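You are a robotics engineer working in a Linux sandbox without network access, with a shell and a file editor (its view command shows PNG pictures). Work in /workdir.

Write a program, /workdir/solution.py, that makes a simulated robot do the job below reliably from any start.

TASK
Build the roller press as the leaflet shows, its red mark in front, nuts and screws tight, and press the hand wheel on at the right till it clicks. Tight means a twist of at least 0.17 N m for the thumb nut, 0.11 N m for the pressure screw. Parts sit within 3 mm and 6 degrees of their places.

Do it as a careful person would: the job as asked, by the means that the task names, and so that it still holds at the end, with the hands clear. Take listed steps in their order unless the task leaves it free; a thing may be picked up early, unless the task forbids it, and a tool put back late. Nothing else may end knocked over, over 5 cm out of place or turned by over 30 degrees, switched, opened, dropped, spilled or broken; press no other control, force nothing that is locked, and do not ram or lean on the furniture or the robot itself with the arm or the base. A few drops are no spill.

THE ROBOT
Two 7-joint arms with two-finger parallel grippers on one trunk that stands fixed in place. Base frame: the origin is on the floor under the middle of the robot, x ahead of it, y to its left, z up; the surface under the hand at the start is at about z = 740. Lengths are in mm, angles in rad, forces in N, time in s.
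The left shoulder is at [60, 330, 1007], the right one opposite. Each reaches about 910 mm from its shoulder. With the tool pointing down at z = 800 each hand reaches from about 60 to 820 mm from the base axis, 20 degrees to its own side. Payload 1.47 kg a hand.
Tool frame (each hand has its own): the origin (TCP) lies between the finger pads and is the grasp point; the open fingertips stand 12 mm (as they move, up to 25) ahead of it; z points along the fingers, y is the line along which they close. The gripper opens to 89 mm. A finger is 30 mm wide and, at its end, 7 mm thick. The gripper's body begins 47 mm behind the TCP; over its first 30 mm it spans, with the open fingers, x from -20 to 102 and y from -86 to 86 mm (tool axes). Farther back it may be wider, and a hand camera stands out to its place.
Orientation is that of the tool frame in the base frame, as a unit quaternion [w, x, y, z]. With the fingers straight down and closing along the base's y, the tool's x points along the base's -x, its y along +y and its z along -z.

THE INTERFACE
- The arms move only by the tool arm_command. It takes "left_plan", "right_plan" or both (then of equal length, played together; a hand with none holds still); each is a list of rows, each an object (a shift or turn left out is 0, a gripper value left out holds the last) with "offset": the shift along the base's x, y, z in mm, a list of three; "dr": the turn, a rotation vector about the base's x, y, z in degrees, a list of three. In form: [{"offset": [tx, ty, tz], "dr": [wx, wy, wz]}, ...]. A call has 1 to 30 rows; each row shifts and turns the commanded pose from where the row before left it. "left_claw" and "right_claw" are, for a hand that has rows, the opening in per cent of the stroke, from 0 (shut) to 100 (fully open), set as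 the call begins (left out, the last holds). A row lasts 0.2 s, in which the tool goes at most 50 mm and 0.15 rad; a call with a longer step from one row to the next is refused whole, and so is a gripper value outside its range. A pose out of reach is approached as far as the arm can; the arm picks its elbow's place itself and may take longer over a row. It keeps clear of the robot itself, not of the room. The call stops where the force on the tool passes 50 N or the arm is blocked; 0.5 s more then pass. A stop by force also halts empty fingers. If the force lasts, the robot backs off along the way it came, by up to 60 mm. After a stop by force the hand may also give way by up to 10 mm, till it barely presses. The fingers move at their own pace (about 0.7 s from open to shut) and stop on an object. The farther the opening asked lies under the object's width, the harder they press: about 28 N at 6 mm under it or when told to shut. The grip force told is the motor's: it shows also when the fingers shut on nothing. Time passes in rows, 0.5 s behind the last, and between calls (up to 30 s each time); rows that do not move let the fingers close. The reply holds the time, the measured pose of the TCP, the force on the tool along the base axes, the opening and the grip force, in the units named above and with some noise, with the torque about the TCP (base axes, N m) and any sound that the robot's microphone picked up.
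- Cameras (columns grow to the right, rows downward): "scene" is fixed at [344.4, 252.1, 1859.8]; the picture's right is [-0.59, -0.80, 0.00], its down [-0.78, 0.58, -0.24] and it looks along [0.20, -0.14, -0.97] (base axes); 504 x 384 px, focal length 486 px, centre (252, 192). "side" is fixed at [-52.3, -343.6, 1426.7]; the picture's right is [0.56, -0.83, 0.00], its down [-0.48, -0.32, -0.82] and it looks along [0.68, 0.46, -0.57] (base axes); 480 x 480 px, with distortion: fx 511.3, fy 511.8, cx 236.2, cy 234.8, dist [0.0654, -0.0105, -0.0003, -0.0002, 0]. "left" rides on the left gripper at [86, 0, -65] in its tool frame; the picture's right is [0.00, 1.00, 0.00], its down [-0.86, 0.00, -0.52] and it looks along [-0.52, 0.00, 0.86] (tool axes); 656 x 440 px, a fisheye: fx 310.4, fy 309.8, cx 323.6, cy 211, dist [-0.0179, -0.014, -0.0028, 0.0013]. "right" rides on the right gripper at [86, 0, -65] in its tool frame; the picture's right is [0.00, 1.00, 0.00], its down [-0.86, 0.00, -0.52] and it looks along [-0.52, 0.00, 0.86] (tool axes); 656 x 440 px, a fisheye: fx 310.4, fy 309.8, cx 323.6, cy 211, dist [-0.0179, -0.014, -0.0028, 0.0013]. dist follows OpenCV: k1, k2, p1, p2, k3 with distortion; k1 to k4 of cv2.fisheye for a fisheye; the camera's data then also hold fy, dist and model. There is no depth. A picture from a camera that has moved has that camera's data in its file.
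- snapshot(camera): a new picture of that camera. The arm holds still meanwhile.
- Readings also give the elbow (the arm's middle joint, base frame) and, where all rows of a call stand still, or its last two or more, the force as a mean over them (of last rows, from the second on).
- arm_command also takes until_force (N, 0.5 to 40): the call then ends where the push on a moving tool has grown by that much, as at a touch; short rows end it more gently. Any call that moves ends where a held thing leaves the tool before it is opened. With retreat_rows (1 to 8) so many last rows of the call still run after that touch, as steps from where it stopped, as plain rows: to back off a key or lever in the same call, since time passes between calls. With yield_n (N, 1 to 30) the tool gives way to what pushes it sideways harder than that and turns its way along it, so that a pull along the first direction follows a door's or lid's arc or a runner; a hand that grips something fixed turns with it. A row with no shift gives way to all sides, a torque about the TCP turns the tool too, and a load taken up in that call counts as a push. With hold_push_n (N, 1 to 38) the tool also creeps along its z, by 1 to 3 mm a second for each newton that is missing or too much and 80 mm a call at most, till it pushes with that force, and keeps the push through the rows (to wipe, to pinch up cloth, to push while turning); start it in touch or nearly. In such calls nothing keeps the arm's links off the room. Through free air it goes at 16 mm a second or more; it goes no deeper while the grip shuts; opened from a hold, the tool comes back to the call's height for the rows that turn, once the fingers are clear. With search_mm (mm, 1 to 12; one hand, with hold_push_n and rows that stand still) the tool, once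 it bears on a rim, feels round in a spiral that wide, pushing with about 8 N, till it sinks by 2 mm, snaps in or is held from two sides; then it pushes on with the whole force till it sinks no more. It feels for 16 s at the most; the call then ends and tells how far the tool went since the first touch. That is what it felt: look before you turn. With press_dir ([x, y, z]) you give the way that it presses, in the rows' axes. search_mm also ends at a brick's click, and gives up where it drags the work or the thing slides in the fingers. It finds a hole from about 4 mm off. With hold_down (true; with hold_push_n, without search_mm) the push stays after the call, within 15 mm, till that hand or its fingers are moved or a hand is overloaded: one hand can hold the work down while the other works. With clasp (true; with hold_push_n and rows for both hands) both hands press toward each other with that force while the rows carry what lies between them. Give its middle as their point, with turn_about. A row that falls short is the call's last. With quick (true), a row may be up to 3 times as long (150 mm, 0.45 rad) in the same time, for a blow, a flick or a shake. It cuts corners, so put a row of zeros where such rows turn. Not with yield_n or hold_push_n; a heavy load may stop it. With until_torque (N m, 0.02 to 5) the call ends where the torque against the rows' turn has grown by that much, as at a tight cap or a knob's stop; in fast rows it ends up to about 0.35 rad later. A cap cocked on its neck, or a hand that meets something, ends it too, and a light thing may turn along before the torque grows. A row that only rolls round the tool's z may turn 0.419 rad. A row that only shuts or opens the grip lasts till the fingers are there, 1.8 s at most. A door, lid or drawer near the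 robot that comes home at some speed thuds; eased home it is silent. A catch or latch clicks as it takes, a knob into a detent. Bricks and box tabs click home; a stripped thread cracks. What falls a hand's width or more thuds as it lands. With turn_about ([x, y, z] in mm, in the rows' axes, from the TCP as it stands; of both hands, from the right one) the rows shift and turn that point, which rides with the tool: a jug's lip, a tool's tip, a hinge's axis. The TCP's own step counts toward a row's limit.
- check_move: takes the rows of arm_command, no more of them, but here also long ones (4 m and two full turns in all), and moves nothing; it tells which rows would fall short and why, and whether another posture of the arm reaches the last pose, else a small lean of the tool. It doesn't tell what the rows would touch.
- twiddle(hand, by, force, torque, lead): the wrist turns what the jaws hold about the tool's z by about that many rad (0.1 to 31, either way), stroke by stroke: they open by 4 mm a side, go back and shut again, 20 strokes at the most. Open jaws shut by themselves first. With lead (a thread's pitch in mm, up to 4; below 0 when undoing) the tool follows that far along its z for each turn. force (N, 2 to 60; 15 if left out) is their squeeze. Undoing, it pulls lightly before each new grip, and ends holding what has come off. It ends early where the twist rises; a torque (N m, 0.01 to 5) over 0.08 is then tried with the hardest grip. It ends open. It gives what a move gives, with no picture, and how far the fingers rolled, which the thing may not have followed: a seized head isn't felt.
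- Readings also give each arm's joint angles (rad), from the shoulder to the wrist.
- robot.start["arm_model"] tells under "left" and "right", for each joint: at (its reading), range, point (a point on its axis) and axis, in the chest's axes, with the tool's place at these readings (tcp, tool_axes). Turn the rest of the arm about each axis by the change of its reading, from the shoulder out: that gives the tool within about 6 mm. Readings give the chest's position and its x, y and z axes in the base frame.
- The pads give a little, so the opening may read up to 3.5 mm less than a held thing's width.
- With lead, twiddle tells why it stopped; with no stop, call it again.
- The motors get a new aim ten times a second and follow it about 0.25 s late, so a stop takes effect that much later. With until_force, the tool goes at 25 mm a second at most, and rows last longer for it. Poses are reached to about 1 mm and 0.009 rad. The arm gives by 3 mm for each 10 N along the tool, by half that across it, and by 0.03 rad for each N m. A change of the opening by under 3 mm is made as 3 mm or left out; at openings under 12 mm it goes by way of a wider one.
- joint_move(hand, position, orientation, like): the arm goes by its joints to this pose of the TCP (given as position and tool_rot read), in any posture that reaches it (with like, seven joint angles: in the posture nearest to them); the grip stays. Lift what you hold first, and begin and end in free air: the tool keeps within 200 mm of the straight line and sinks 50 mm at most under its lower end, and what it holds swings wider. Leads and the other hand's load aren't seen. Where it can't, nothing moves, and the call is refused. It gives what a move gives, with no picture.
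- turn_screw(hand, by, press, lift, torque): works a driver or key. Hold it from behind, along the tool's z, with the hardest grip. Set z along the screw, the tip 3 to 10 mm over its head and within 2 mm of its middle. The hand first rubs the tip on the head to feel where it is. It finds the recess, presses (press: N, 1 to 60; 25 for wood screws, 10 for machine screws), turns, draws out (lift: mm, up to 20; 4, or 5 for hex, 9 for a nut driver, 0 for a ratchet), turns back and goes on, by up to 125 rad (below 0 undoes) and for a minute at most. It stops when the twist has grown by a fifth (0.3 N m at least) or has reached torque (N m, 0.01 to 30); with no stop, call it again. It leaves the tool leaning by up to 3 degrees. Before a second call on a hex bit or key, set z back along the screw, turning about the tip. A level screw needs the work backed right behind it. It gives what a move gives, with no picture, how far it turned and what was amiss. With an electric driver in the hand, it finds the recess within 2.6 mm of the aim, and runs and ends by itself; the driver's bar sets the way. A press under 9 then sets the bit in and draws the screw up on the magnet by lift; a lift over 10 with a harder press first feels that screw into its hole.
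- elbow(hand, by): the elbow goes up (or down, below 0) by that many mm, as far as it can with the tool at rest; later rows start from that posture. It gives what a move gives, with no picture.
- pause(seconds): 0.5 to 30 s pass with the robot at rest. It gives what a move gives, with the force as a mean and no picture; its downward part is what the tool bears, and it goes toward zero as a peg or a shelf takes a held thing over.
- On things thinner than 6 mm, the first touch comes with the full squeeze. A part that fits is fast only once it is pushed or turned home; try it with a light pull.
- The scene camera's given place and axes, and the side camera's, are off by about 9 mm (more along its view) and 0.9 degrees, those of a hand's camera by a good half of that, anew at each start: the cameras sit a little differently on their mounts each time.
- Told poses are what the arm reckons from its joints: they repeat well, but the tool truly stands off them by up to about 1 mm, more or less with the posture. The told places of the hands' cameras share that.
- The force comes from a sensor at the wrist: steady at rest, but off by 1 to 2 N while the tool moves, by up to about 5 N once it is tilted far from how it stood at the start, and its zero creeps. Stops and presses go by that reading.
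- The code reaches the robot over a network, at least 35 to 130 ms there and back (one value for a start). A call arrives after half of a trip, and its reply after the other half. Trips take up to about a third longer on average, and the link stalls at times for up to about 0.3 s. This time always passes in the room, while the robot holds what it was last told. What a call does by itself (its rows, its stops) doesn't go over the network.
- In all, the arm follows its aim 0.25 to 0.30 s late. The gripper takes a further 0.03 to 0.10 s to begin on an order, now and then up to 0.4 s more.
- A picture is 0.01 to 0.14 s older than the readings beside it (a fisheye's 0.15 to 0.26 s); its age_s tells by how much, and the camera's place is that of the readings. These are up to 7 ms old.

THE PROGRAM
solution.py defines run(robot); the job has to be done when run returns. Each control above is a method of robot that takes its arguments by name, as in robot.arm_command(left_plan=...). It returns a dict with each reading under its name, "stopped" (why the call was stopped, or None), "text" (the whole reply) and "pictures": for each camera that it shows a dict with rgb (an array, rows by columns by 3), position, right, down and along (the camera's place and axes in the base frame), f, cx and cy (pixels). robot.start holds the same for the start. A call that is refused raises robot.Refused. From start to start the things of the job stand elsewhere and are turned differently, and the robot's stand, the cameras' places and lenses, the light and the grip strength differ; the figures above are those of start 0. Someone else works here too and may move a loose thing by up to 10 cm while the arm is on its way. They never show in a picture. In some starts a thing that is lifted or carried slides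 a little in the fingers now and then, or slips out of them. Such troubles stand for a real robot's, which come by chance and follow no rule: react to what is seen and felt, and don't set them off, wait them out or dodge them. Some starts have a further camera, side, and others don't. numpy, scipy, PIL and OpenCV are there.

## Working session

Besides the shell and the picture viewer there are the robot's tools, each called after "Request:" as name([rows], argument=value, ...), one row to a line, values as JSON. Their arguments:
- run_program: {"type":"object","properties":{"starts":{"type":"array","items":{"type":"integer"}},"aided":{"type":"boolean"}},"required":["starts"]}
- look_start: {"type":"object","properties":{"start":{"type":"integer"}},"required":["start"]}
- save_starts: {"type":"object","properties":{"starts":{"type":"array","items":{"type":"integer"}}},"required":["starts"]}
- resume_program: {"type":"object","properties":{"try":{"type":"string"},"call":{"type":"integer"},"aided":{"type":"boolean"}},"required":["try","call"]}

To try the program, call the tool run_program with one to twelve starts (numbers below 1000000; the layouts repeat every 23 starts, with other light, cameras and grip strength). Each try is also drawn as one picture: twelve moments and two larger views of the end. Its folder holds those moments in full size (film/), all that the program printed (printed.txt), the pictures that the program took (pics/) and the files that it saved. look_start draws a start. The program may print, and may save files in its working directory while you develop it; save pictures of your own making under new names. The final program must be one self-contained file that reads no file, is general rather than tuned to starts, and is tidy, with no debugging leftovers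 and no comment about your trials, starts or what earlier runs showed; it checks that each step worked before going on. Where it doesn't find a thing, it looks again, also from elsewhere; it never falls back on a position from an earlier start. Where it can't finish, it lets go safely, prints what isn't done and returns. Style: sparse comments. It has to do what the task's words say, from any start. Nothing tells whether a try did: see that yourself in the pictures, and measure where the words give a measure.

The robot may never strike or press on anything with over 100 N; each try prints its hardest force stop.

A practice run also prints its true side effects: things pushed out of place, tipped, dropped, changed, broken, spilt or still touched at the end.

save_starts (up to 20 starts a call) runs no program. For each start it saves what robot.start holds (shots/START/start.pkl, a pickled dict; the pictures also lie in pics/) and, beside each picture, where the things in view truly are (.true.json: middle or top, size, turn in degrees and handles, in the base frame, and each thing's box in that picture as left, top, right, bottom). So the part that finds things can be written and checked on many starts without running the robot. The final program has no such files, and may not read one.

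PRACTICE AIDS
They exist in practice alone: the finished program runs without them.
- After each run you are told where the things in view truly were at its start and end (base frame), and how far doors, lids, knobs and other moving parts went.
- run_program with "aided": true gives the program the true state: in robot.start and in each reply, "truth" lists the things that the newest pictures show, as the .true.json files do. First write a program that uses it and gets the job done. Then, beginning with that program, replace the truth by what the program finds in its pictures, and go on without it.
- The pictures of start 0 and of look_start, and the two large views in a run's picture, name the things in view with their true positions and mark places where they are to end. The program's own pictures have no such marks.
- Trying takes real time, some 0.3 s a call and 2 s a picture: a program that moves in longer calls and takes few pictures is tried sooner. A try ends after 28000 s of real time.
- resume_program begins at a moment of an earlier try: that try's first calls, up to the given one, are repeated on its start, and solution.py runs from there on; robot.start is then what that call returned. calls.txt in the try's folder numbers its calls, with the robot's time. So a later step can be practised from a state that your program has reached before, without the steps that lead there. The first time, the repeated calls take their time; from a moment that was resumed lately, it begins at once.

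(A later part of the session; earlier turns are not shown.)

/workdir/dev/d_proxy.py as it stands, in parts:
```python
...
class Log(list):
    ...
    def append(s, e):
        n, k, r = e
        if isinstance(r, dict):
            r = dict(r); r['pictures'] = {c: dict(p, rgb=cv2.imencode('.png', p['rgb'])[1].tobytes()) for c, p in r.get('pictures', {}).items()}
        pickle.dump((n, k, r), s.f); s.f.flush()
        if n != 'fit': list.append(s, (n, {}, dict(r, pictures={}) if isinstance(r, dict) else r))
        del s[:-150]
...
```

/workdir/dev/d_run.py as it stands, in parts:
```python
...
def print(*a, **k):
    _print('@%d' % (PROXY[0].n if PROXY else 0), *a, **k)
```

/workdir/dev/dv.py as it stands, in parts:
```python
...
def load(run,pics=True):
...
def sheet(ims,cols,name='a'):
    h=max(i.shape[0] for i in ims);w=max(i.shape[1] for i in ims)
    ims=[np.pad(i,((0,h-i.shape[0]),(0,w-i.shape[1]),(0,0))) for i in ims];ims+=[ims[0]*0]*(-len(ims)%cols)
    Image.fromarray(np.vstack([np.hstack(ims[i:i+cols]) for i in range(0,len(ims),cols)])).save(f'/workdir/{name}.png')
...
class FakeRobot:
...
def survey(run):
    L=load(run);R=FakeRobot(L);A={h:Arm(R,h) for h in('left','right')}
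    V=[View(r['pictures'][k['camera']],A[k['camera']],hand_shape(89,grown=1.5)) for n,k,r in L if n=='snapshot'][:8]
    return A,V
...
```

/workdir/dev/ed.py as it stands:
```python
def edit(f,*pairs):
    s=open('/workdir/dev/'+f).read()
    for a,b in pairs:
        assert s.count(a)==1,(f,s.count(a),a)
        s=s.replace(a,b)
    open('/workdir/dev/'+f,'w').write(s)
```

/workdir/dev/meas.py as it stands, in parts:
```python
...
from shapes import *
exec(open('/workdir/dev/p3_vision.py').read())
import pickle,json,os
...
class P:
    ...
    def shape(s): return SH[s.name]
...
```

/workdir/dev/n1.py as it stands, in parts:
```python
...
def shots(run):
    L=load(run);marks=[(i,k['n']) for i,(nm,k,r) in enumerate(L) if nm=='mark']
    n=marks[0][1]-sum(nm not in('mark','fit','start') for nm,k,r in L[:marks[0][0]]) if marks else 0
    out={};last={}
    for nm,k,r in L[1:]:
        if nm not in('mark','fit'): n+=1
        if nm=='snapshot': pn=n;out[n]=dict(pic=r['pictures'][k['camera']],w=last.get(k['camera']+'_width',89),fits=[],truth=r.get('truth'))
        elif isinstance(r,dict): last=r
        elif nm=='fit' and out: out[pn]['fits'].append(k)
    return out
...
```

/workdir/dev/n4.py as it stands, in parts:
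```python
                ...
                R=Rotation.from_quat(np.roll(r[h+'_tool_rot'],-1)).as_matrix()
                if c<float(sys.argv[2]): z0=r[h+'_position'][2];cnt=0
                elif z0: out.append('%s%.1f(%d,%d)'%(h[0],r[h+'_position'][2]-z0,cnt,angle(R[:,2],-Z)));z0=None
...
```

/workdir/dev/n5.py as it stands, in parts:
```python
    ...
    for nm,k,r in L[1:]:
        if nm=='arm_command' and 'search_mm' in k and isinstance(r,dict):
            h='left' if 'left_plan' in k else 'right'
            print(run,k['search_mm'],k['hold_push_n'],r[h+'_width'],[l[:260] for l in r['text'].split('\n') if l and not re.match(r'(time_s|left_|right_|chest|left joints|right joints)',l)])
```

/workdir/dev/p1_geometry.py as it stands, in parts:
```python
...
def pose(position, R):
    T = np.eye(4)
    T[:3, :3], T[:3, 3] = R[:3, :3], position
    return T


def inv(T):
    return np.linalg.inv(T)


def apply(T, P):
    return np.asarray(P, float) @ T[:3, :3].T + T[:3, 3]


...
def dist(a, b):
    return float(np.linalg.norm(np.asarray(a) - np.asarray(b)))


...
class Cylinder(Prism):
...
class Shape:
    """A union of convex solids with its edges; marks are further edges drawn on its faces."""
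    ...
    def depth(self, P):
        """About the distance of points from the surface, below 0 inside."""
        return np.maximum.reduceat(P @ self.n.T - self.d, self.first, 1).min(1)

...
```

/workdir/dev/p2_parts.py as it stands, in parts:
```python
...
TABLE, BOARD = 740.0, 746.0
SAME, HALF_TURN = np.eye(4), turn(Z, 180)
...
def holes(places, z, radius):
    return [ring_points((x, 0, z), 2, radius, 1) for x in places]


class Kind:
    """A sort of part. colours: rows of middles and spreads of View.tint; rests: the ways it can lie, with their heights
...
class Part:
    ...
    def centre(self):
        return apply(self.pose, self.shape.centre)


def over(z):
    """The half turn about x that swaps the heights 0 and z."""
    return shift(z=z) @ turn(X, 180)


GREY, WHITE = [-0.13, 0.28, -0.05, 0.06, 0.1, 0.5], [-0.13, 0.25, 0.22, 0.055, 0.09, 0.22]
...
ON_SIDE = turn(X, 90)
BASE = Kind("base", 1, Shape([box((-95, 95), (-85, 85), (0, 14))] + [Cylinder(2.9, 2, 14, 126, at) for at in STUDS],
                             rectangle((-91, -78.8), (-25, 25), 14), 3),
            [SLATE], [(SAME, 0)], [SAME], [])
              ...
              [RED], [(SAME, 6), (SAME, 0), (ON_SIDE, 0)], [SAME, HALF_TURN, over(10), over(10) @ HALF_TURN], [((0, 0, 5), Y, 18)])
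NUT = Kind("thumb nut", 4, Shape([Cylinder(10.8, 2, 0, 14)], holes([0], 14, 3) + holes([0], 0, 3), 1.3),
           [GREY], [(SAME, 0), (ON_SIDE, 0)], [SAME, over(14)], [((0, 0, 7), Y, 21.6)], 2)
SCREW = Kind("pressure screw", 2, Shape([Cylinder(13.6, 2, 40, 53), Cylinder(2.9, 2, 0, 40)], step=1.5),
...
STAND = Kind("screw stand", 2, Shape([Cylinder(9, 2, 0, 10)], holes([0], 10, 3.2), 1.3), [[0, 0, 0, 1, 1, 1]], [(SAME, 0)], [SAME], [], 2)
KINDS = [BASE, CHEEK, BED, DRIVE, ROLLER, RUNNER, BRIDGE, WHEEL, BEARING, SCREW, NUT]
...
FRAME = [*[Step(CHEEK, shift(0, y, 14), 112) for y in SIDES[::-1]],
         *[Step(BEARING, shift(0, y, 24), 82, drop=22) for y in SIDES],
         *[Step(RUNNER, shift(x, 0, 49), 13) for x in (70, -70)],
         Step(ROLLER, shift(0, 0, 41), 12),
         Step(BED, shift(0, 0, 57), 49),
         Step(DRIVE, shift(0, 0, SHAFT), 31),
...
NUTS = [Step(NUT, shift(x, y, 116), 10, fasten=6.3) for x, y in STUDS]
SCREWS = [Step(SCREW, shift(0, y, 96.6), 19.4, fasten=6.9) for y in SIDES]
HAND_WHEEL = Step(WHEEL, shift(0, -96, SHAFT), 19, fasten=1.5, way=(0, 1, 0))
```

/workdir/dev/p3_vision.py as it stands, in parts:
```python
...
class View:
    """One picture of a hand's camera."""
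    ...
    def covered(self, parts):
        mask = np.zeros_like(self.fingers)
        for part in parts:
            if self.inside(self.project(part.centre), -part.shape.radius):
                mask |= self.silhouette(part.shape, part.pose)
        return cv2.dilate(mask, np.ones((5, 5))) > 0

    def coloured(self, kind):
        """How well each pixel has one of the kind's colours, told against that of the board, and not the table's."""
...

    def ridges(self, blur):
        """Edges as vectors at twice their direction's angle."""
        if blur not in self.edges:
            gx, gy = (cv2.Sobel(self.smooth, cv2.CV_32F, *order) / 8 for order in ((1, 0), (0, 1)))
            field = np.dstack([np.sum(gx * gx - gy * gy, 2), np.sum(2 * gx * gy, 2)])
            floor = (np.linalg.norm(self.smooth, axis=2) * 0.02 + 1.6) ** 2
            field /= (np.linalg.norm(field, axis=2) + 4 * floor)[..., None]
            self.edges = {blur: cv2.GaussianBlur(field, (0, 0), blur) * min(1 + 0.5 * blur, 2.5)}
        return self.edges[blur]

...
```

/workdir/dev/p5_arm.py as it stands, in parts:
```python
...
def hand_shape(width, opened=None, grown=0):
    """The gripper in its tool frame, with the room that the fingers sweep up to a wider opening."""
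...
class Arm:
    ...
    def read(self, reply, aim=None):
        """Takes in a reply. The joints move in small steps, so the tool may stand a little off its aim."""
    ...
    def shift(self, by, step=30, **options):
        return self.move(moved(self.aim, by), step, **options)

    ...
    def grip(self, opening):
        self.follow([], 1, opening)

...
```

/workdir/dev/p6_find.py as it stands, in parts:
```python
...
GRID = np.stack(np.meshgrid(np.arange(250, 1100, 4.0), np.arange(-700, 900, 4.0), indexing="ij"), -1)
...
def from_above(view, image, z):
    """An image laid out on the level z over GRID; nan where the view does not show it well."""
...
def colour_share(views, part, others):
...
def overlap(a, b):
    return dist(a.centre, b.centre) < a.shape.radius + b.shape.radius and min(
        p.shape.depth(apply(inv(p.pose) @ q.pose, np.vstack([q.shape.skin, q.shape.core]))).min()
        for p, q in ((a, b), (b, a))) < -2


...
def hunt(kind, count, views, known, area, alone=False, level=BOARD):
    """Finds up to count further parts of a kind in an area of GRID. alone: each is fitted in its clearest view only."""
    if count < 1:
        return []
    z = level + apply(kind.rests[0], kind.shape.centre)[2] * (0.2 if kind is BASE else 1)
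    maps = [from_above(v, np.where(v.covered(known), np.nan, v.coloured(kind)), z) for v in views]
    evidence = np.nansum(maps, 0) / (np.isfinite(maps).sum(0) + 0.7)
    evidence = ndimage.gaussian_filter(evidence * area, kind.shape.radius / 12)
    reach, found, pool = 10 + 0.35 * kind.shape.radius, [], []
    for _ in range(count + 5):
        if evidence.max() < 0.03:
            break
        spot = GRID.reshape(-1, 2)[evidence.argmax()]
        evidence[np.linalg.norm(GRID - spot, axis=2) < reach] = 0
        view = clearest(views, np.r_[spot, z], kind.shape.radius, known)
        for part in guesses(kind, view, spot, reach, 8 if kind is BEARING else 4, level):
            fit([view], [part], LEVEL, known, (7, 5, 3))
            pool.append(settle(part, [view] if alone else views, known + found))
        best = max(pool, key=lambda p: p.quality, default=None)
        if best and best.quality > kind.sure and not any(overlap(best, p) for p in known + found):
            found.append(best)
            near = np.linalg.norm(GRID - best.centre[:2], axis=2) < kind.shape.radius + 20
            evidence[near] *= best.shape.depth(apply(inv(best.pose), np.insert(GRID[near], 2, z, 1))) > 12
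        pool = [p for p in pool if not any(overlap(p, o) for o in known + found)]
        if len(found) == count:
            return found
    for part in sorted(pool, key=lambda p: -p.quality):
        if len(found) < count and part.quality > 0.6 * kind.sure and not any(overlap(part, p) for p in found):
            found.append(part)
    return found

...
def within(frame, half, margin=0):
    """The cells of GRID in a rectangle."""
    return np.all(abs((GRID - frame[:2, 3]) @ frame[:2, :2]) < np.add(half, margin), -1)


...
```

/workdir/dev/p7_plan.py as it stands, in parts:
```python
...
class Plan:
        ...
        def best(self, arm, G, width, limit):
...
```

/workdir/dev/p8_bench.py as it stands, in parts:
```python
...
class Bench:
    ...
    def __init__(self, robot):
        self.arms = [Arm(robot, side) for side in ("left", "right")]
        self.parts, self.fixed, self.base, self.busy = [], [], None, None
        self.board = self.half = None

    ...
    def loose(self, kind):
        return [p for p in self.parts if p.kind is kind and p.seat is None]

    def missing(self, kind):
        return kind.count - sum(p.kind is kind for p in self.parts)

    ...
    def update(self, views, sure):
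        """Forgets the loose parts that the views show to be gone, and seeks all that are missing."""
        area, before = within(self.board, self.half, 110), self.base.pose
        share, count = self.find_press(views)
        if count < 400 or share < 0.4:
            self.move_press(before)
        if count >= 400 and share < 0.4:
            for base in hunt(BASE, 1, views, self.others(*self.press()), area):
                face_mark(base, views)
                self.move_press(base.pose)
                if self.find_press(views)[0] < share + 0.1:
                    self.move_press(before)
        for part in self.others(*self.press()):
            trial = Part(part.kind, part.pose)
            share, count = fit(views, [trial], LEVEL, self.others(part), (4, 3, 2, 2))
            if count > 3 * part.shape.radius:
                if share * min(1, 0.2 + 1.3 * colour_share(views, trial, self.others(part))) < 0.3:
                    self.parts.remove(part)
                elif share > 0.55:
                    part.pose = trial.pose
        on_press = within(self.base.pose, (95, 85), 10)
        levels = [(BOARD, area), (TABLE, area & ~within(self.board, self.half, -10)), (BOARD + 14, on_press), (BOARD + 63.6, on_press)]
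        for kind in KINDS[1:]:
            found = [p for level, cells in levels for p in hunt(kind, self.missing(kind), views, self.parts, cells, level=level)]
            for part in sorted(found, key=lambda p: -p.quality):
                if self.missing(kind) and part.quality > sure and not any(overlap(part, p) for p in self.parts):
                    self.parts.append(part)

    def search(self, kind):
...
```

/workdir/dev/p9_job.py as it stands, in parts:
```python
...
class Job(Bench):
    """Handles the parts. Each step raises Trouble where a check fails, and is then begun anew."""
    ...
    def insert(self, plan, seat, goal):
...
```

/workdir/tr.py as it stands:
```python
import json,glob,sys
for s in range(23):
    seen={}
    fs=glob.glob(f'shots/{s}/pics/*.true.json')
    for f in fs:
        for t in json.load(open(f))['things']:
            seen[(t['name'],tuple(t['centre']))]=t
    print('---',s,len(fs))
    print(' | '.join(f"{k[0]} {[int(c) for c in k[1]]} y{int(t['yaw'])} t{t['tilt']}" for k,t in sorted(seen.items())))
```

```bash
cd /workdir/dev; export OMP_NUM_THREADS=1; python - <<'E'
from ed import edit
edit('p2_parts.py',('''NUT = Kind("thumb nut", 4, Shape([Cylinder(10.8, 2, 0, 14)], holes([0], 14, 3) + holes([0], 0, 3), 1.3),
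           [GREY], [(SAME, 0), (ON_SIDE, 0)], [SAME, over(14)], [((0, 0, 7), Y, 21.6)], 2)''',
'''NUT = Kind("thumb nut", 4, Shape([Cylinder(10.8, 2, 3, 14), Cylinder(7, 2, 0, 3)], holes([0], 14, 3) + holes([0], 0, 3), 1.3),
           [GREY], [(SAME, 0), (ON_SIDE, 0), (over(14), 0)], [SAME], [((0, 0, 8.5), Y, 21.6)], 2)'''))
E
cat > st.py <<'E'
from n1 import *
import io
ALL=[*FRAME,*NUTS,*SCREWS,HAND_WHEEL];_K={k.name:k for k in KINDS+[STAND]}
def state(run,n):
    class U(pickle.Unpickler):
        def persistent_load(s,p): return ALL[p[1]] if p[0]=='t' else _K[p[1]] if p[0]=='k' else None if p[0]=='r' else _K[p[1]].shape if p[0]=='s' else globals()[p[1]]
    return U(open(f'/workdir/runs/{run}/state_{n}.pkl','rb')).load()
def views_of(b,run,ns,S=None):
    S=S or shots(run);out=[]
    for n in ns:
        if n in S:
            pic=S[n]['pic'];out.append(View(pic,b.arms[S[n]['side']=='right'],hand_shape(round(S[n]['w']),grown=1.5)))
    return out
E
sed -i "s/fits=\[\],truth/side=k['camera'],fits=[],truth/" n1.py
cat > n6.py <<'E'
from st import *
import dv
run='037_start3';S=shots(run)
_settle=dv.settle
def settle(part,views,others,*a):
    r=_settle(part,views,others,*a)
    if part.kind is NUT: print('   cand',part.centre.round(0),'up %.1f'%part.pose[2,2],'q %.2f'%part.quality,'col %.2f'%colour_share(views,part,others),part.level)
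    return r
dv.settle=settle
b=state(run,345)
b.parts.remove(min(b.loose(NUT),key=lambda p:dist(p.centre,(491,-45,753))))
t=time.time();b.update(views_of(b,run,(359,361,363),S),0.5);print(time.time()-t,[(p.centre.round(),round(p.quality,2)) for p in b.loose(NUT)])
b=state(run,476);print([(p.centre.round(),round(p.quality,2)) for p in b.loose(NUT)])
t=time.time();b.update(views_of(b,run,range(477,499),S),0.4);print(time.time()-t,[(p.centre.round(),round(p.quality,2)) for p in b.loose(NUT)])
E
python n6.py
```

```text
   cand [820.  -4. 757.] up -0.0 q 0.26 col 0.94 True
   cand [820.  -8. 757.] up 0.0 q 0.37 col 0.84 True
   cand [809.  -2. 753.] up 1.0 q 0.29 col 0.96 True
   cand [802.  -4. 757.] up -0.0 q 0.19 col 0.85 True
   cand [803. -77. 757.] up -0.0 q 0.19 col 0.90 True
   cand [821. -69. 757.] up 0.0 q 0.24 col 0.29 True
   cand [805. -84. 753.] up 1.0 q 0.31 col 0.95 True
   cand [819. -87. 757.] up 0.0 q 0.20 col 0.96 True
   cand [821. -68. 757.] up 0.0 q 0.32 col 0.30 False
   cand [821. -82. 757.] up -0.0 q 0.37 col 0.88 True
   cand [820. -19. 759.] up 0.1 q 0.37 col 0.32 False
   cand [823. -18. 757.] up 0.0 q 0.27 col 0.32 True
   cand [800. -43. 757.] up -0.0 q 0.23 col 0.57 True
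   cand [803. -42. 757.] up 0.0 q 0.24 col 0.49 True
   cand [842.  -2. 757.] up 0.0 q 0.43 col 0.91 True
   cand [821.  -4. 757.] up -0.0 q 0.26 col 0.94 True
   cand [817. -83. 757.] up -0.0 q 0.31 col 0.95 True
   cand [817. -79. 757.] up 0.0 q 0.36 col 0.84 True
   cand [827. -72. 751.] up 0.0 q 0.28 col 0.34 True
   cand [825. -81. 751.] up 0.0 q 0.34 col 0.87 True
   cand [812. -86. 747.] up 1.0 q 0.28 col 0.95 True
   cand [805. -83. 751.] up -0.0 q 0.19 col 0.85 True
   cand [826.  -6. 751.] up 0.0 q 0.54 col 0.83 True
   cand [827.  -2. 751.] up -0.0 q 0.42 col 0.94 True
   cand [810.  -2. 747.] up 1.0 q 0.22 col 0.86 True
   cand [805.  -4. 746.] up 0.5 q 0.35 col 0.72 False
   cand [663.   5. 820.] up 0.0 q 0.06 col 0.07 True
   cand [659.   4. 820.] up -0.0 q 0.06 col 0.07 True
   cand [663.   6. 817.] up 1.0 q 0.07 col 0.06 True
   cand [666.   7. 817.] up -1.0 q 0.07 col 0.06 True
   cand [737.  -9. 820.] up 0.0 q 0.17 col 0.94 True
   cand [735. -12. 820.] up 0.0 q 0.13 col 0.90 True
   cand [736.  -9. 820.] up -0.0 q 0.21 col 0.90 True
   cand [739. -10. 820.] up 0.0 q 0.14 col 0.95 True
   cand [736.  42. 820.] up -0.0 q 0.14 col 0.92 True
   cand [735.  42. 820.] up -0.0 q 0.14 col 0.93 True
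   cand [737.  38. 820.] up 0.0 q 0.11 col 0.94 True
   cand [738.  40. 820.] up 0.0 q 0.16 col 0.93 True
   cand [735.  11. 820.] up 0.0 q 0.12 col 0.93 True
   cand [737.  12. 820.] up -0.0 q 0.13 col 0.93 True
   cand [736.  13. 820.] up 0.0 q 0.15 col 0.95 True
   cand [737.  16. 820.] up -0.0 q 0.15 col 0.94 True
   cand [669.  47. 820.] up 0.0 q 0.04 col 0.03 True
   cand [672.  46. 820.] up -0.0 q 0.05 col 0.04 True
   cand [736.  49. 817.] up -1.0 q 0.12 col 0.81 True
   cand [733.  47. 817.] up 1.0 q 0.14 col 0.82 True
   cand [669.   5. 820.] up -0.0 q 0.04 col 0.06 True
   cand [669.   4. 820.] up -0.0 q 0.04 col 0.05 True
5.0579493045806885 [(array([ 490., -152.,  753.]), 0.78), (array([490., -99., 753.]), np.float32(0.73)), (array([ 490., -205.,  753.]), np.float32(0.8)), (array([826.,  -6., 751.]), 0.54)]
[]
   cand [834. -89. 757.] up -0.0 q 0.15 col 0.87 True
   cand [840. -93. 757.] up -0.0 q 0.10 col 0.90 True
   cand [ 808. -132.  749.] up 0.1 q 0.33 col 0.86 False
   cand [ 804. -129.  757.] up 0.0 q 0.22 col 0.89 True
   cand [ 802. -125.  753.] up 1.0 q 0.25 col 0.87 True
   cand [ 802. -125.  754.] up -0.4 q 0.37 col 0.92 False
   cand [816. -81. 757.] up -0.0 q 0.26 col 0.90 True
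   cand [816. -79. 757.] up 0.0 q 0.26 col 0.88 True
   cand [808. -84. 753.] up 1.0 q 0.23 col 0.95 True
   cand [801. -84. 759.] up -0.4 q 0.35 col 0.94 False
   cand [ 852. -112.  757.] up 0.0 q 0.12 col 0.96 True
   cand [ 840. -117.  757.] up -0.0 q 0.15 col 0.95 True
   cand [ 849. -109.  753.] up 1.0 q 0.09 col 0.96 True
   cand [811.  93. 757.] up 0.0 q 0.18 col 0.90 True
   cand [816.  91. 753.] up 1.0 q 0.25 col 0.96 True
   cand [818.  93. 753.] up -1.0 q 0.21 col 0.95 True
   cand [815.  99. 757.] up 0.0 q 0.28 col 0.88 True
   cand [821.  27. 757.] up 0.0 q 0.39 col 0.96 True
   cand [818.  39. 757.] up -0.0 q 0.26 col 0.96 True
   cand [813.  21. 753.] up 1.0 q 0.23 col 0.95 True
   cand [815.  42. 753.] up -1.0 q 0.19 col 0.95 True
   cand [818.  38. 757.] up -0.0 q 0.26 col 0.96 True
   cand [826.  79. 757.] up 0.0 q 0.12 col 0.96 True
   cand [821.  41. 757.] up -0.0 q 0.23 col 0.96 True
   cand [813.  45. 753.] up 1.0 q 0.23 col 0.95 True
   cand [843. -93. 751.] up 0.0 q 0.14 col 0.90 True
   cand [846. -96. 751.] up -0.0 q 0.11 col 0.91 True
   cand [ 803. -126.  747.] up 1.0 q 0.22 col 0.79 True
   cand [ 807. -130.  751.] up 0.0 q 0.25 col 0.86 True
   cand [ 803. -127.  749.] up -0.3 q 0.31 col 0.83 False
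   cand [ 807. -134.  751.] up -0.0 q 0.29 col 0.81 True
   cand [817. -82. 751.] up -0.0 q 0.22 col 0.91 True
   cand [818. -81. 751.] up 0.0 q 0.20 col 0.91 True
   cand [812. -85. 747.] up 1.0 q 0.19 col 0.94 True
   cand [806. -84. 751.] up -0.0 q 0.19 col 0.88 True
   cand [844. -94. 751.] up 0.0 q 0.09 col 0.91 True
   cand [851. -95. 751.] up -0.0 q 0.14 col 0.88 True
   cand [845. -98. 747.] up 1.0 q 0.12 col 0.93 True
   cand [ 807. -133.  751.] up 0.0 q 0.26 col 0.77 True
   cand [ 807. -134.  751.] up -0.0 q 0.29 col 0.81 True
   cand [ 803. -127.  749.] up -0.3 q 0.32 col 0.83 False
   cand [ 803. -125.  747.] up 1.0 q 0.22 col 0.79 True
   cand [ 807. -134.  751.] up -0.0 q 0.29 col 0.81 True
   cand [ 807. -133.  751.] up 0.0 q 0.28 col 0.75 True
   cand [ 803. -125.  747.] up 1.0 q 0.22 col 0.79 True
   cand [ 803. -127.  749.] up -0.3 q 0.31 col 0.83 False
   cand [819.  95. 751.] up 0.0 q 0.21 col 0.94 True
   cand [821.  93. 747.] up 1.0 q 0.21 col 0.96 True
   cand [822.  97. 747.] up -1.0 q 0.19 col 0.94 True
   cand [816.  98. 751.] up -0.0 q 0.17 col 0.89 True
   cand [680. 151. 820.] up -0.0 q 0.05 col 0.11 True
   cand [680. 152. 820.] up 0.0 q 0.04 col 0.09 True
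   cand [680. 143. 817.] up -1.0 q 0.05 col 0.08 True
   cand [680. 141. 820.] up -0.0 q 0.05 col 0.06 True
   cand [680. 142. 817.] up 1.0 q 0.04 col 0.06 True
   cand [694. 145. 820.] up 0.0 q 0.03 col 0.02 True
8.982706785202026 []
```

```bash
cd /workdir/dev; export OMP_NUM_THREADS=1; cat > n7.py <<'E'
from st import *
S=shots('037_start3')
ns=[n for n in S if 424<n<500];print(ns)
sheet([cv2.resize(S[n]['pic']['rgb'],None,fx=.8,fy=.8) for n in (428,430,432)+tuple(n for n in ns if n>476)[:6]],3)
import re
for f in sorted(glob.glob('/workdir/runs/0[1-3]*/log.pkl')):
    run=f.split('/')[-2]
    if 'slipped' not in open(f.replace('log.pkl','printed.txt')).read(): continue
    L=load(run,False);prev=None;task='';grip=None
    for nm,k,r in L[1:]:
        if nm=='mark': task=k['name']
        if nm=='arm_command' and isinstance(r,dict):
            h='left' if 'left_plan' in k else 'right'
            if k.get(h+'_claw') is not None and len(k[h+'_plan'])==1: grip=(r['time_s'],np.array(r[h+'_position']))
            if 'left the tool' in r['text']: print(run,task,'dt %.1f'%(r['time_s']-grip[0]),(np.array(r[h+'_position'])-grip[1]).round(),'w',r[h+'_width'],re.findall('row \d+',r['text']))
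E
python n7.py 2>&1 | grep -v Syntax
```

```text
  if 'left the tool' in r['text']: print(run,task,'dt %.1f'%(r['time_s']-grip[0]),(np.array(r[h+'_position'])-grip[1]).round(),'w',r[h+'_width'],re.findall('row \d+',r['text']))
[425, 428, 430, 432, 437, 439, 441, 443, 450, 452, 463, 466, 476, 478, 480, 482, 485, 488, 491, 493, 495, 498]
037_start10 4 fit a bearing dt 1.6 [ 0.  0. 25.] w 16.7 ['row 4']
037_start10 15 fit a thumb nut dt 5.2 [ 97. 226. 145.] w 11.2 ['row 15']
037_start10 21 fit a thumb nut dt 2.9 [  0.  -0. 128.] w 11.7 ['row 5']
037_start11 11 fit a bearing dt 1.6 [ 0. -0. 25.] w 18.4 ['row 4']
037_start11 13 fit a bridge dt 3.1 [ -0.  -1. 116.] w 9.2 ['row 4']
037_start11 33 fit a hand wheel dt 5.0 [-56. 115.  79.] w 68.0 ['row 15']
037_start3 4 fit a bearing dt 1.5 [-0. -0. 25.] w 16.8 ['row 4']
037_start3 15 fit a thumb nut dt 3.3 [  0.   1. 145.] w 12.8 ['row 6']
```

View /workdir/a.png

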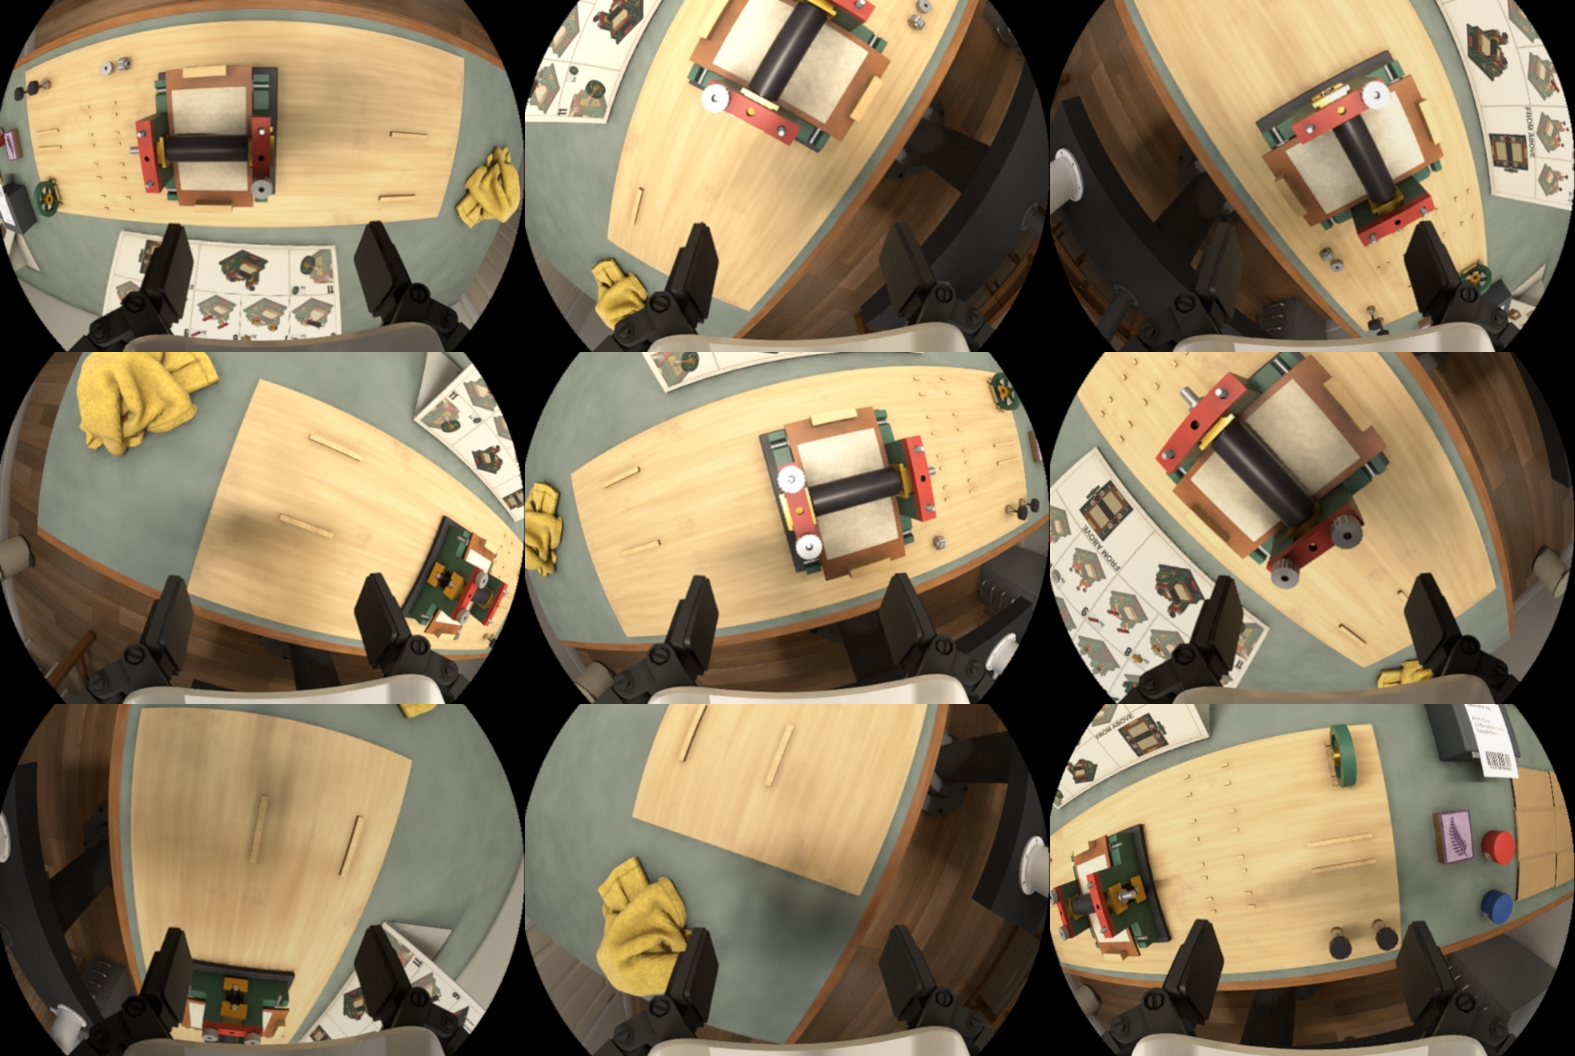

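```bash
cd /workdir/dev; export OMP_NUM_THREADS=1; mkdir -p bak37; cp p*.py bak37/; python - <<'E'
from ed import edit
edit('p3_vision.py',('''    def ridges(self, blur):''','''    def strange(self, parts):
        """How far each pixel lacks the colours of the known parts that are seen there."""
        lack = np.ones(self.rgb.shape[:2], np.float32)
        for kind in {p.kind for p in parts}:
            lack *= 1 - self.coloured(kind) * self.covered([p for p in parts if p.kind is kind])
        return lack

    def ridges(self, blur):'''))
edit('p6_find.py',('''    if count < 1:
        return []
    z = level + apply(kind.rests[0], kind.shape.centre)[2] * (0.2 if kind is BASE else 1)
    maps = [from_above(v, np.where(v.covered(known), np.nan, v.coloured(kind)), z) for v in views]
    evidence = np.nansum(maps, 0) / (np.isfinite(maps).sum(0) + 0.7)
    evidence = ndimage.gaussian_filter(evidence * area, kind.shape.radius / 12)
''','''    if count < 1:
        return []
    z = level + apply(kind.rests[0], kind.shape.centre)[2] * (0.2 if kind is BASE else 1)
    maps = [from_above(v, v.coloured(kind) * (v.strange(known) ** 2 if level > BOARD else np.where(v.covered(known), np.nan, 1)), z)
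            for v in views]
    evidence = np.nansum(maps, 0) / (np.isfinite(maps).sum(0) + 0.7)
    near, wide = (ndimage.gaussian_filter(evidence, kind.shape.radius / a) for a in (12, 4))
    evidence = (near - 0.8 * wide) * area
'''),('''            near = np.linalg.norm(GRID - best.centre[:2], axis=2) < kind.shape.radius + 20
            evidence[near] *= best.shape.depth(apply(inv(best.pose), np.insert(GRID[near], 2, z, 1))) > 12''',
'''            cells = np.linalg.norm(GRID - best.centre[:2], axis=2) < kind.shape.radius + 20
            evidence[cells] *= best.shape.depth(apply(inv(best.pose), np.insert(GRID[cells], 2, z, 1))) > 12'''))
edit('p8_bench.py',('''        area, before = within(self.board, self.half, 110), self.base.pose
''','''        area, before = within(self.board @ shift(x=-45), self.half, (65, 160)), self.base.pose
'''),('''        on_press = within(self.base.pose, (95, 85), 10)
        levels = [(BOARD, area), (TABLE, area & ~within(self.board, self.half, -10)), (BOARD + 14, on_press), (BOARD + 63.6, on_press)]
        for kind in KINDS[1:]:
            found = [p for level, cells in levels for p in hunt(kind, self.missing(kind), views, self.parts, cells, level=level)]
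            for part in sorted(found, key=lambda p: -p.quality):
                if self.missing(kind) and part.quality > sure and not any(overlap(part, p) for p in self.parts):
                    self.parts.append(part)
''','''        on_board, on_press = within(self.board, self.half), within(self.base.pose, (95, 85), 10)
        levels = [(BOARD, on_board), (TABLE, area & ~on_board), (BOARD + 14, on_press), (BOARD + 63.6, on_press)]
        for kind in KINDS[1:]:
            found = [p for level, cells in levels for p in hunt(kind, self.missing(kind), views, self.parts, cells, level=level)]
            for part in sorted(found, key=lambda p: -p.quality):
                refuted = any(p.kind is kind and dist(p.centre, part.centre) < 15 and p.quality > part.quality - 0.1 for p in self.mirages)
                if self.missing(kind) and part.quality > sure and not refuted and not any(overlap(part, p) for p in self.parts):
                    self.parts.append(part)
'''),('''        self.parts, self.fixed, self.base, self.busy = [], [], None, None
        self.board = self.half = None''','''        self.parts, self.fixed, self.mirages = [], [], []
        self.base = self.busy = self.board = self.half = None'''))
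E
sed -i 's/^    return U(open/    b=U(open/; s/\.pkl.,.rb.))\.load()$/.pkl'"'"','"'"'rb'"'"')).load();b.mirages=[];return b/' st.py; grep -n "U(open" st.py; python n6.py | awk '!/q 0\.[012]/'; cat t11.py
```

```text
7:    b=U(open(f'/workdir/runs/{run}/state_{n}.pkl','rb')).load();b.mirages=[];return b
   cand [489. -63. 757.] up 0.0 q 0.60 col 0.60 True
   cand [489. -65. 753.] up -1.0 q 0.32 col 0.51 True
   cand [489. -65. 753.] up 1.0 q 0.38 col 0.49 True
   cand [486. -66. 757.] up 0.0 q 0.31 col 0.50 True
6.503296136856079 [(array([ 490., -152.,  753.]), 0.78), (array([490., -99., 753.]), np.float32(0.73)), (array([ 490., -205.,  753.]), np.float32(0.8)), (array([489., -63., 757.]), np.float32(0.6))]
[]
   cand [488. -63. 753.] up 1.0 q 0.33 col 0.41 True
   cand [488. -62. 758.] up -1.0 q 0.35 col 0.41 False
   cand [486. -63. 757.] up 0.0 q 0.32 col 0.48 True
   cand [488. -60. 757.] up 0.0 q 0.53 col 0.53 True
   cand [ 741. -522.  751.] up 0.0 q 0.33 col 0.78 True
   cand [ 737. -521.  751.] up -0.0 q 0.34 col 0.73 True
   cand [ 742. -523.  747.] up 1.0 q 0.35 col 0.78 True
   cand [ 741. -522.  751.] up 0.0 q 0.33 col 0.78 True
   cand [ 737. -521.  751.] up -0.0 q 0.34 col 0.73 True
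   cand [ 742. -523.  747.] up 1.0 q 0.35 col 0.78 True
10.057244062423706 [(array([488., -60., 757.]), np.float32(0.53))]
from dv import *
import resource,cProfile,pstats
L=load(sys.argv[1]);R=FakeRobot(L);J=Job(R);A={a.side:a for a in J.arms}
snaps=[(k['camera'],r['pictures'][k['camera']]) for n,k,r in L if n=='snapshot'][:9];del L
print('before',rss())
Arm.swing_to=lambda *a:None
J.overview=lambda:[View(p,A[c],hand_shape(89,grown=1.5)) for c,p in snaps]
t=time.process_time()
if len(sys.argv)>2: cProfile.run('J.survey()','prof');pstats.Stats('prof').sort_stats('tottime').print_stats(14)
else: J.survey()
print('cpu',time.process_time()-t,'peak MB',resource.getrusage(0).ru_maxrss//1024,'after',rss(),len(J.parts))
```

```bash
cd /workdir/dev; export OMP_NUM_THREADS=1; cat > t13.py <<'E'
from st import *
for run in sys.argv[1:]:
    L=load(run);R=FakeRobot(L);J=Job(R);A={a.side:a for a in J.arms}
    snaps=[(k['camera'],r['pictures'][k['camera']]) for n,k,r in L if n=='snapshot'][:9];del L
    Arm.swing_to=lambda *a:None
    J.overview=lambda:[View(p,A[c],hand_shape(89,grown=1.5)) for c,p in snaps]
    t=time.process_time();J.survey()
    n=sorted(int(f.split('_')[-1][:-4]) for f in glob.glob(f'/workdir/runs/{run}/state_*.pkl'))[1];b=state(run,n)
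    worst=max((min([dist(p.centre,q.centre) for q in J.parts if q.kind is p.kind]+[99]),p.kind.name) for p in b.parts)
    print(run,len(J.parts),len(b.parts),'worst %.1f %s'%worst,'nuts',[(round(float(p.pose[2,2]),1),round(float(p.quality),2)) for p in J.loose(NUT)],'minq %.2f'%min(p.quality for p in J.parts),'cpu %.0f'%(time.process_time()-t),flush=True)
E
(python t13.py 037_start1 037_start2 037_start3 037_start4 037_start7 035_start5 035_start9 > o1.txt 2>&1 &  python t13.py 037_start10 037_start11 037_start13 037_start14 037_start16 035_start12 > o2.txt 2>&1; wait); cat o1.txt o2.txt
```

```text
037_start1 21 21 worst 0.2 thumb nut nuts [(1.0, 0.81), (1.0, 0.84), (1.0, 0.85), (1.0, 0.87)] minq 0.54 cpu 34
037_start2 21 21 worst 0.2 thumb nut nuts [(1.0, 0.89), (1.0, 0.88), (1.0, 0.87), (1.0, 0.86)] minq 0.57 cpu 32
037_start3 21 21 worst 0.1 thumb nut nuts [(1.0, 0.87), (1.0, 0.86), (1.0, 0.89), (1.0, 0.86)] minq 0.58 cpu 33
037_start4 21 21 worst 0.2 thumb nut nuts [(1.0, 0.88), (1.0, 0.79), (1.0, 0.84), (1.0, 0.88)] minq 0.52 cpu 33
037_start7 21 21 worst 0.1 thumb nut nuts [(1.0, 0.89), (1.0, 0.87), (1.0, 0.86), (1.0, 0.87)] minq 0.58 cpu 40
035_start5 21 21 worst 28.2 base nuts [(1.0, 0.88), (1.0, 0.88), (1.0, 0.89), (1.0, 0.88)] minq 0.57 cpu 45
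035_start9 21 21 worst 25.5 base nuts [(1.0, 0.88), (1.0, 0.91), (1.0, 0.88), (1.0, 0.87)] minq 0.58 cpu 37
037_start10 21 21 worst 0.1 thumb nut nuts [(1.0, 0.85), (1.0, 0.84), (1.0, 0.83), (1.0, 0.83)] minq 0.54 cpu 37
037_start11 21 21 worst 0.2 thumb nut nuts [(1.0, 0.87), (1.0, 0.87), (1.0, 0.89), (1.0, 0.8)] minq 0.48 cpu 41
037_start13 21 21 worst 0.1 thumb nut nuts [(1.0, 0.88), (1.0, 0.9), (1.0, 0.88), (1.0, 0.88)] minq 0.57 cpu 35
037_start14 21 21 worst 0.3 thumb nut nuts [(1.0, 0.86), (1.0, 0.91), (1.0, 0.89), (1.0, 0.86)] minq 0.58 cpu 34
037_start16 21 21 worst 0.2 thumb nut nuts [(1.0, 0.86), (1.0, 0.87), (1.0, 0.86), (1.0, 0.87)] minq 0.59 cpu 36
035_start12 21 21 worst 41.9 base nuts [(1.0, 0.88), (1.0, 0.89), (1.0, 0.89), (1.0, 0.89)] minq 0.59 cpu 42
```

```bash
cd /workdir/dev; export OMP_NUM_THREADS=1; python tr.py 037_start10 580 660 | cut -c1-230 | grep -v '^[0-9]* [lr] [0-9]*  |'; cat t12.py
```

```text
580 r 8 claw=100.0 | 547.4 -208.3 944.6 w88.9 F 0 -0 0
     find_press base 0.61/14039 -0.04 -0.12 0.11 -0.02 -0.01 0.05
     update hand wheel 0.71/1124 -0.05 -0.05 -0.02 0.00 -0.00 -0.09
583 l 23 claw=40.1 | 607.4 3.9 813.7 w35.6 F -1 0 1 M 0.00 -0.11 0.01
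     follow_up thumb nut 0.58/117 0.20 -1.64 -0.05 -0.00 -0.00 0.08
586 l 6 until_f=8 | 607.4 1.4 771.7 w36.1 F -1 0 1 M -0.03 -0.11 0.01
587 l 1 claw=15.3 | 607.5 1.4 772.1 w22.0 F -1 0 1 M -0.03 -0.11 0.01
     find_held thumb nut 0.33/72 0.13 0.01 0.05 0.01 0.03 0.00
     find_press base 0.62/2002 0.11 -0.32 -0.08 -0.07 -0.08 -0.41
     find_held thumb nut 0.47/72 0.07 0.03 0.01 0.04 0.05 0.01
     find_press base 0.60/1726 -0.07 0.44 0.37 0.03 0.06 0.41
598 l 6 until_f=4 | 586.0 75.2 895.7 w22.0 F -0 -1 1 M 0.03 -0.20 -0.01
599 l 5 until_f=5 | 585.8 74.9 892.8 w22.0 F -2 -0 1 M -0.02 -0.32 0.00 row 5 
600 l 3 until_f=5 | 585.8 74.9 892.7 w22.0 F -2 0 1 M -0.02 -0.30 0.00 row 3 
601 l 1 claw=32.7 | 585.8 74.9 892.7 w28.8 F -2 0 1 M 0.00 -0.27 0.00
     find_press base 0.58/1985 -0.25 -0.06 -0.21 -0.01 0.04 -0.01
     inspect thumb nut 0.29/119 0.21 1.51 0.25 0.27 0.22 0.00
605 l 7 claw=100.0 | 629.7 73.1 973.5 w88.9 F -1 0 1 M -0.01 -0.14 0.01
607 l 24 claw=100.0 | 576.6 106.9 974.1 w88.9 F -1 -0 0 M 0.00 -0.12 0.03
609 l 24 claw=100.0 | 572.7 43.8 973.6 w88.9 F -1 0 1 M -0.02 -0.19 -0.02
     find_press base 0.60/5403 0.41 0.03 -0.38 -0.02 -0.02 -0.08
     inspect thumb nut 0.45/280 -0.64 -0.09 -2.87 -0.00 -0.09 0.00
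613 l 30 claw=100.0 | 592.2 41.6 931.6 w88.9 F -1 0 1 M -0.03 -0.21 0.00
614 l 10 claw=100.0 | 596.9 40.5 921.8 w88.9 F -1 0 0 M -0.05 -0.20 0.02
616 l 24 claw=100.0 | 562.7 65.2 921.2 w88.9 F -1 -0 0 M 0.03 -0.11 0.03
618 l 24 claw=100.0 | 561.1 25.4 921.6 w88.9 F -1 -0 0 M 0.04 -0.08 0.00
     find_press base 0.59/5750 -0.15 0.10 0.28 0.01 0.03 -0.02
     update hand wheel 0.67/726 -0.29 -0.35 -0.01 0.00 -0.00 -0.52
620 l 30 claw=40.1 | 592.2 72.8 929.0 w35.6 F -1 0 0 M -0.03 -0.08 0.01
621 l 5 claw=40.1 | 593.6 77.0 930.0 w35.6 F -1 -0 0 M 0.00 -0.13 0.01
     follow_up thumb nut 0.54/118 -1.46 -0.74 -0.02 0.00 -0.00 0.01
624 l 6 until_f=8 | 591.3 74.7 889.4 w35.6 F -1 0 0 M -0.02 -0.13 0.01
625 l 1 claw=15.3 | 591.5 74.7 889.9 w22.0 F -1 0 1 M -0.03 -0.15 0.01
     find_held thumb nut 0.38/72 0.27 0.01 0.07 0.01 -0.04 -0.00
     find_press base 0.63/1952 0.00 -0.14 0.23 -0.00 -0.09 0.02
     find_held thumb nut 0.43/72 -0.02 0.02 0.01 0.03 0.09 -0.00
     find_press base 0.62/2034 -0.13 -0.12 0.14 -0.01 0.00 -0.03
636 l 6 until_f=4 | 591.1 74.1 899.3 w22.0 F -2 0 0 M 0.01 -0.19 0.01 row 5 
637 l 4 until_f=4 | 591.0 74.1 899.1 w22.0 F -2 -0 -0 M 0.04 -0.16 0.01 row 4 
644 l 5 until_f=4 | 591.5 72.5 900.0 w22.0 F -1 0 1 M -0.08 -0.15 0.00 row 5 
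645 l 4 until_f=4 | 591.4 72.6 900.0 w22.0 F -1 0 1 M -0.07 -0.15 0.01 row 4 
650 l 4 until_f=4 | 591.0 74.4 899.1 w22.0 F -1 -0 0 M 0.04 -0.09 0.02 row 4 
651 l 4 until_f=4 | 591.2 74.4 899.3 w22.0 F -1 -0 0 M 0.03 -0.12 0.02 row 3 
655 l 4 until_f=4 | 590.5 74.7 898.8 w22.0 F -1 0 0 M -0.02 -0.16 0.01 row 4 
656 l 3 until_f=4 | 590.5 75.0 895.7 w22.0 F -1 -1 0 M 0.06 -0.18 0.02
657 l 4 until_f=5 | 590.6 74.6 890.2 w22.0 F -1 0 2 M 0.04 -0.10 0.01
658 l 1 claw=32.7 | 590.6 74.6 890.1 w28.8 F -1 -0 1 M 0.02 -0.15 0.02
     find_press base 0.61/2121 -0.20 0.05 -0.15 -0.03 0.02 -0.00
     inspect thumb nut 0.32/119 -0.45 0.40 -0.36 0.11 -0.27 0.00
== 22 screw a thumb nut down @ 660
from dv import *
for run in sys.argv[1:]:
    L=load(run,False);st={};out=[];last=None;n=0;m=''
    for nm,k,r in L:
        if nm=='mark': m=k['name'].split()[0];n=k['n']
        elif nm!='fit': n+=1
        if isinstance(r,dict) and r.get('truth'):
            for t in r['truth']: st[t['name']]=t
            if m and m!='end' and int(m)<10: continue
            if not all(x in st for x in('press base','sliding bed','drive roller')): continue
            B=flat(*st['press base']['centre'],st['press base']['yaw']+90);q=[apply(inv(B),st[x]['centre']) for x in('sliding bed','drive roller')]
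            now=(round(q[0][0]),round(q[1][1]+13.5))
            if abs(now[1])<20 and abs(now[0])<20 and (last is None or max(abs(now[0]-last[0]),abs(now[1]-last[1]))>1): out.append('%s@%d:%d,%d'%(m,n,*now));last=now
    print(run,*out,'final',now)
```

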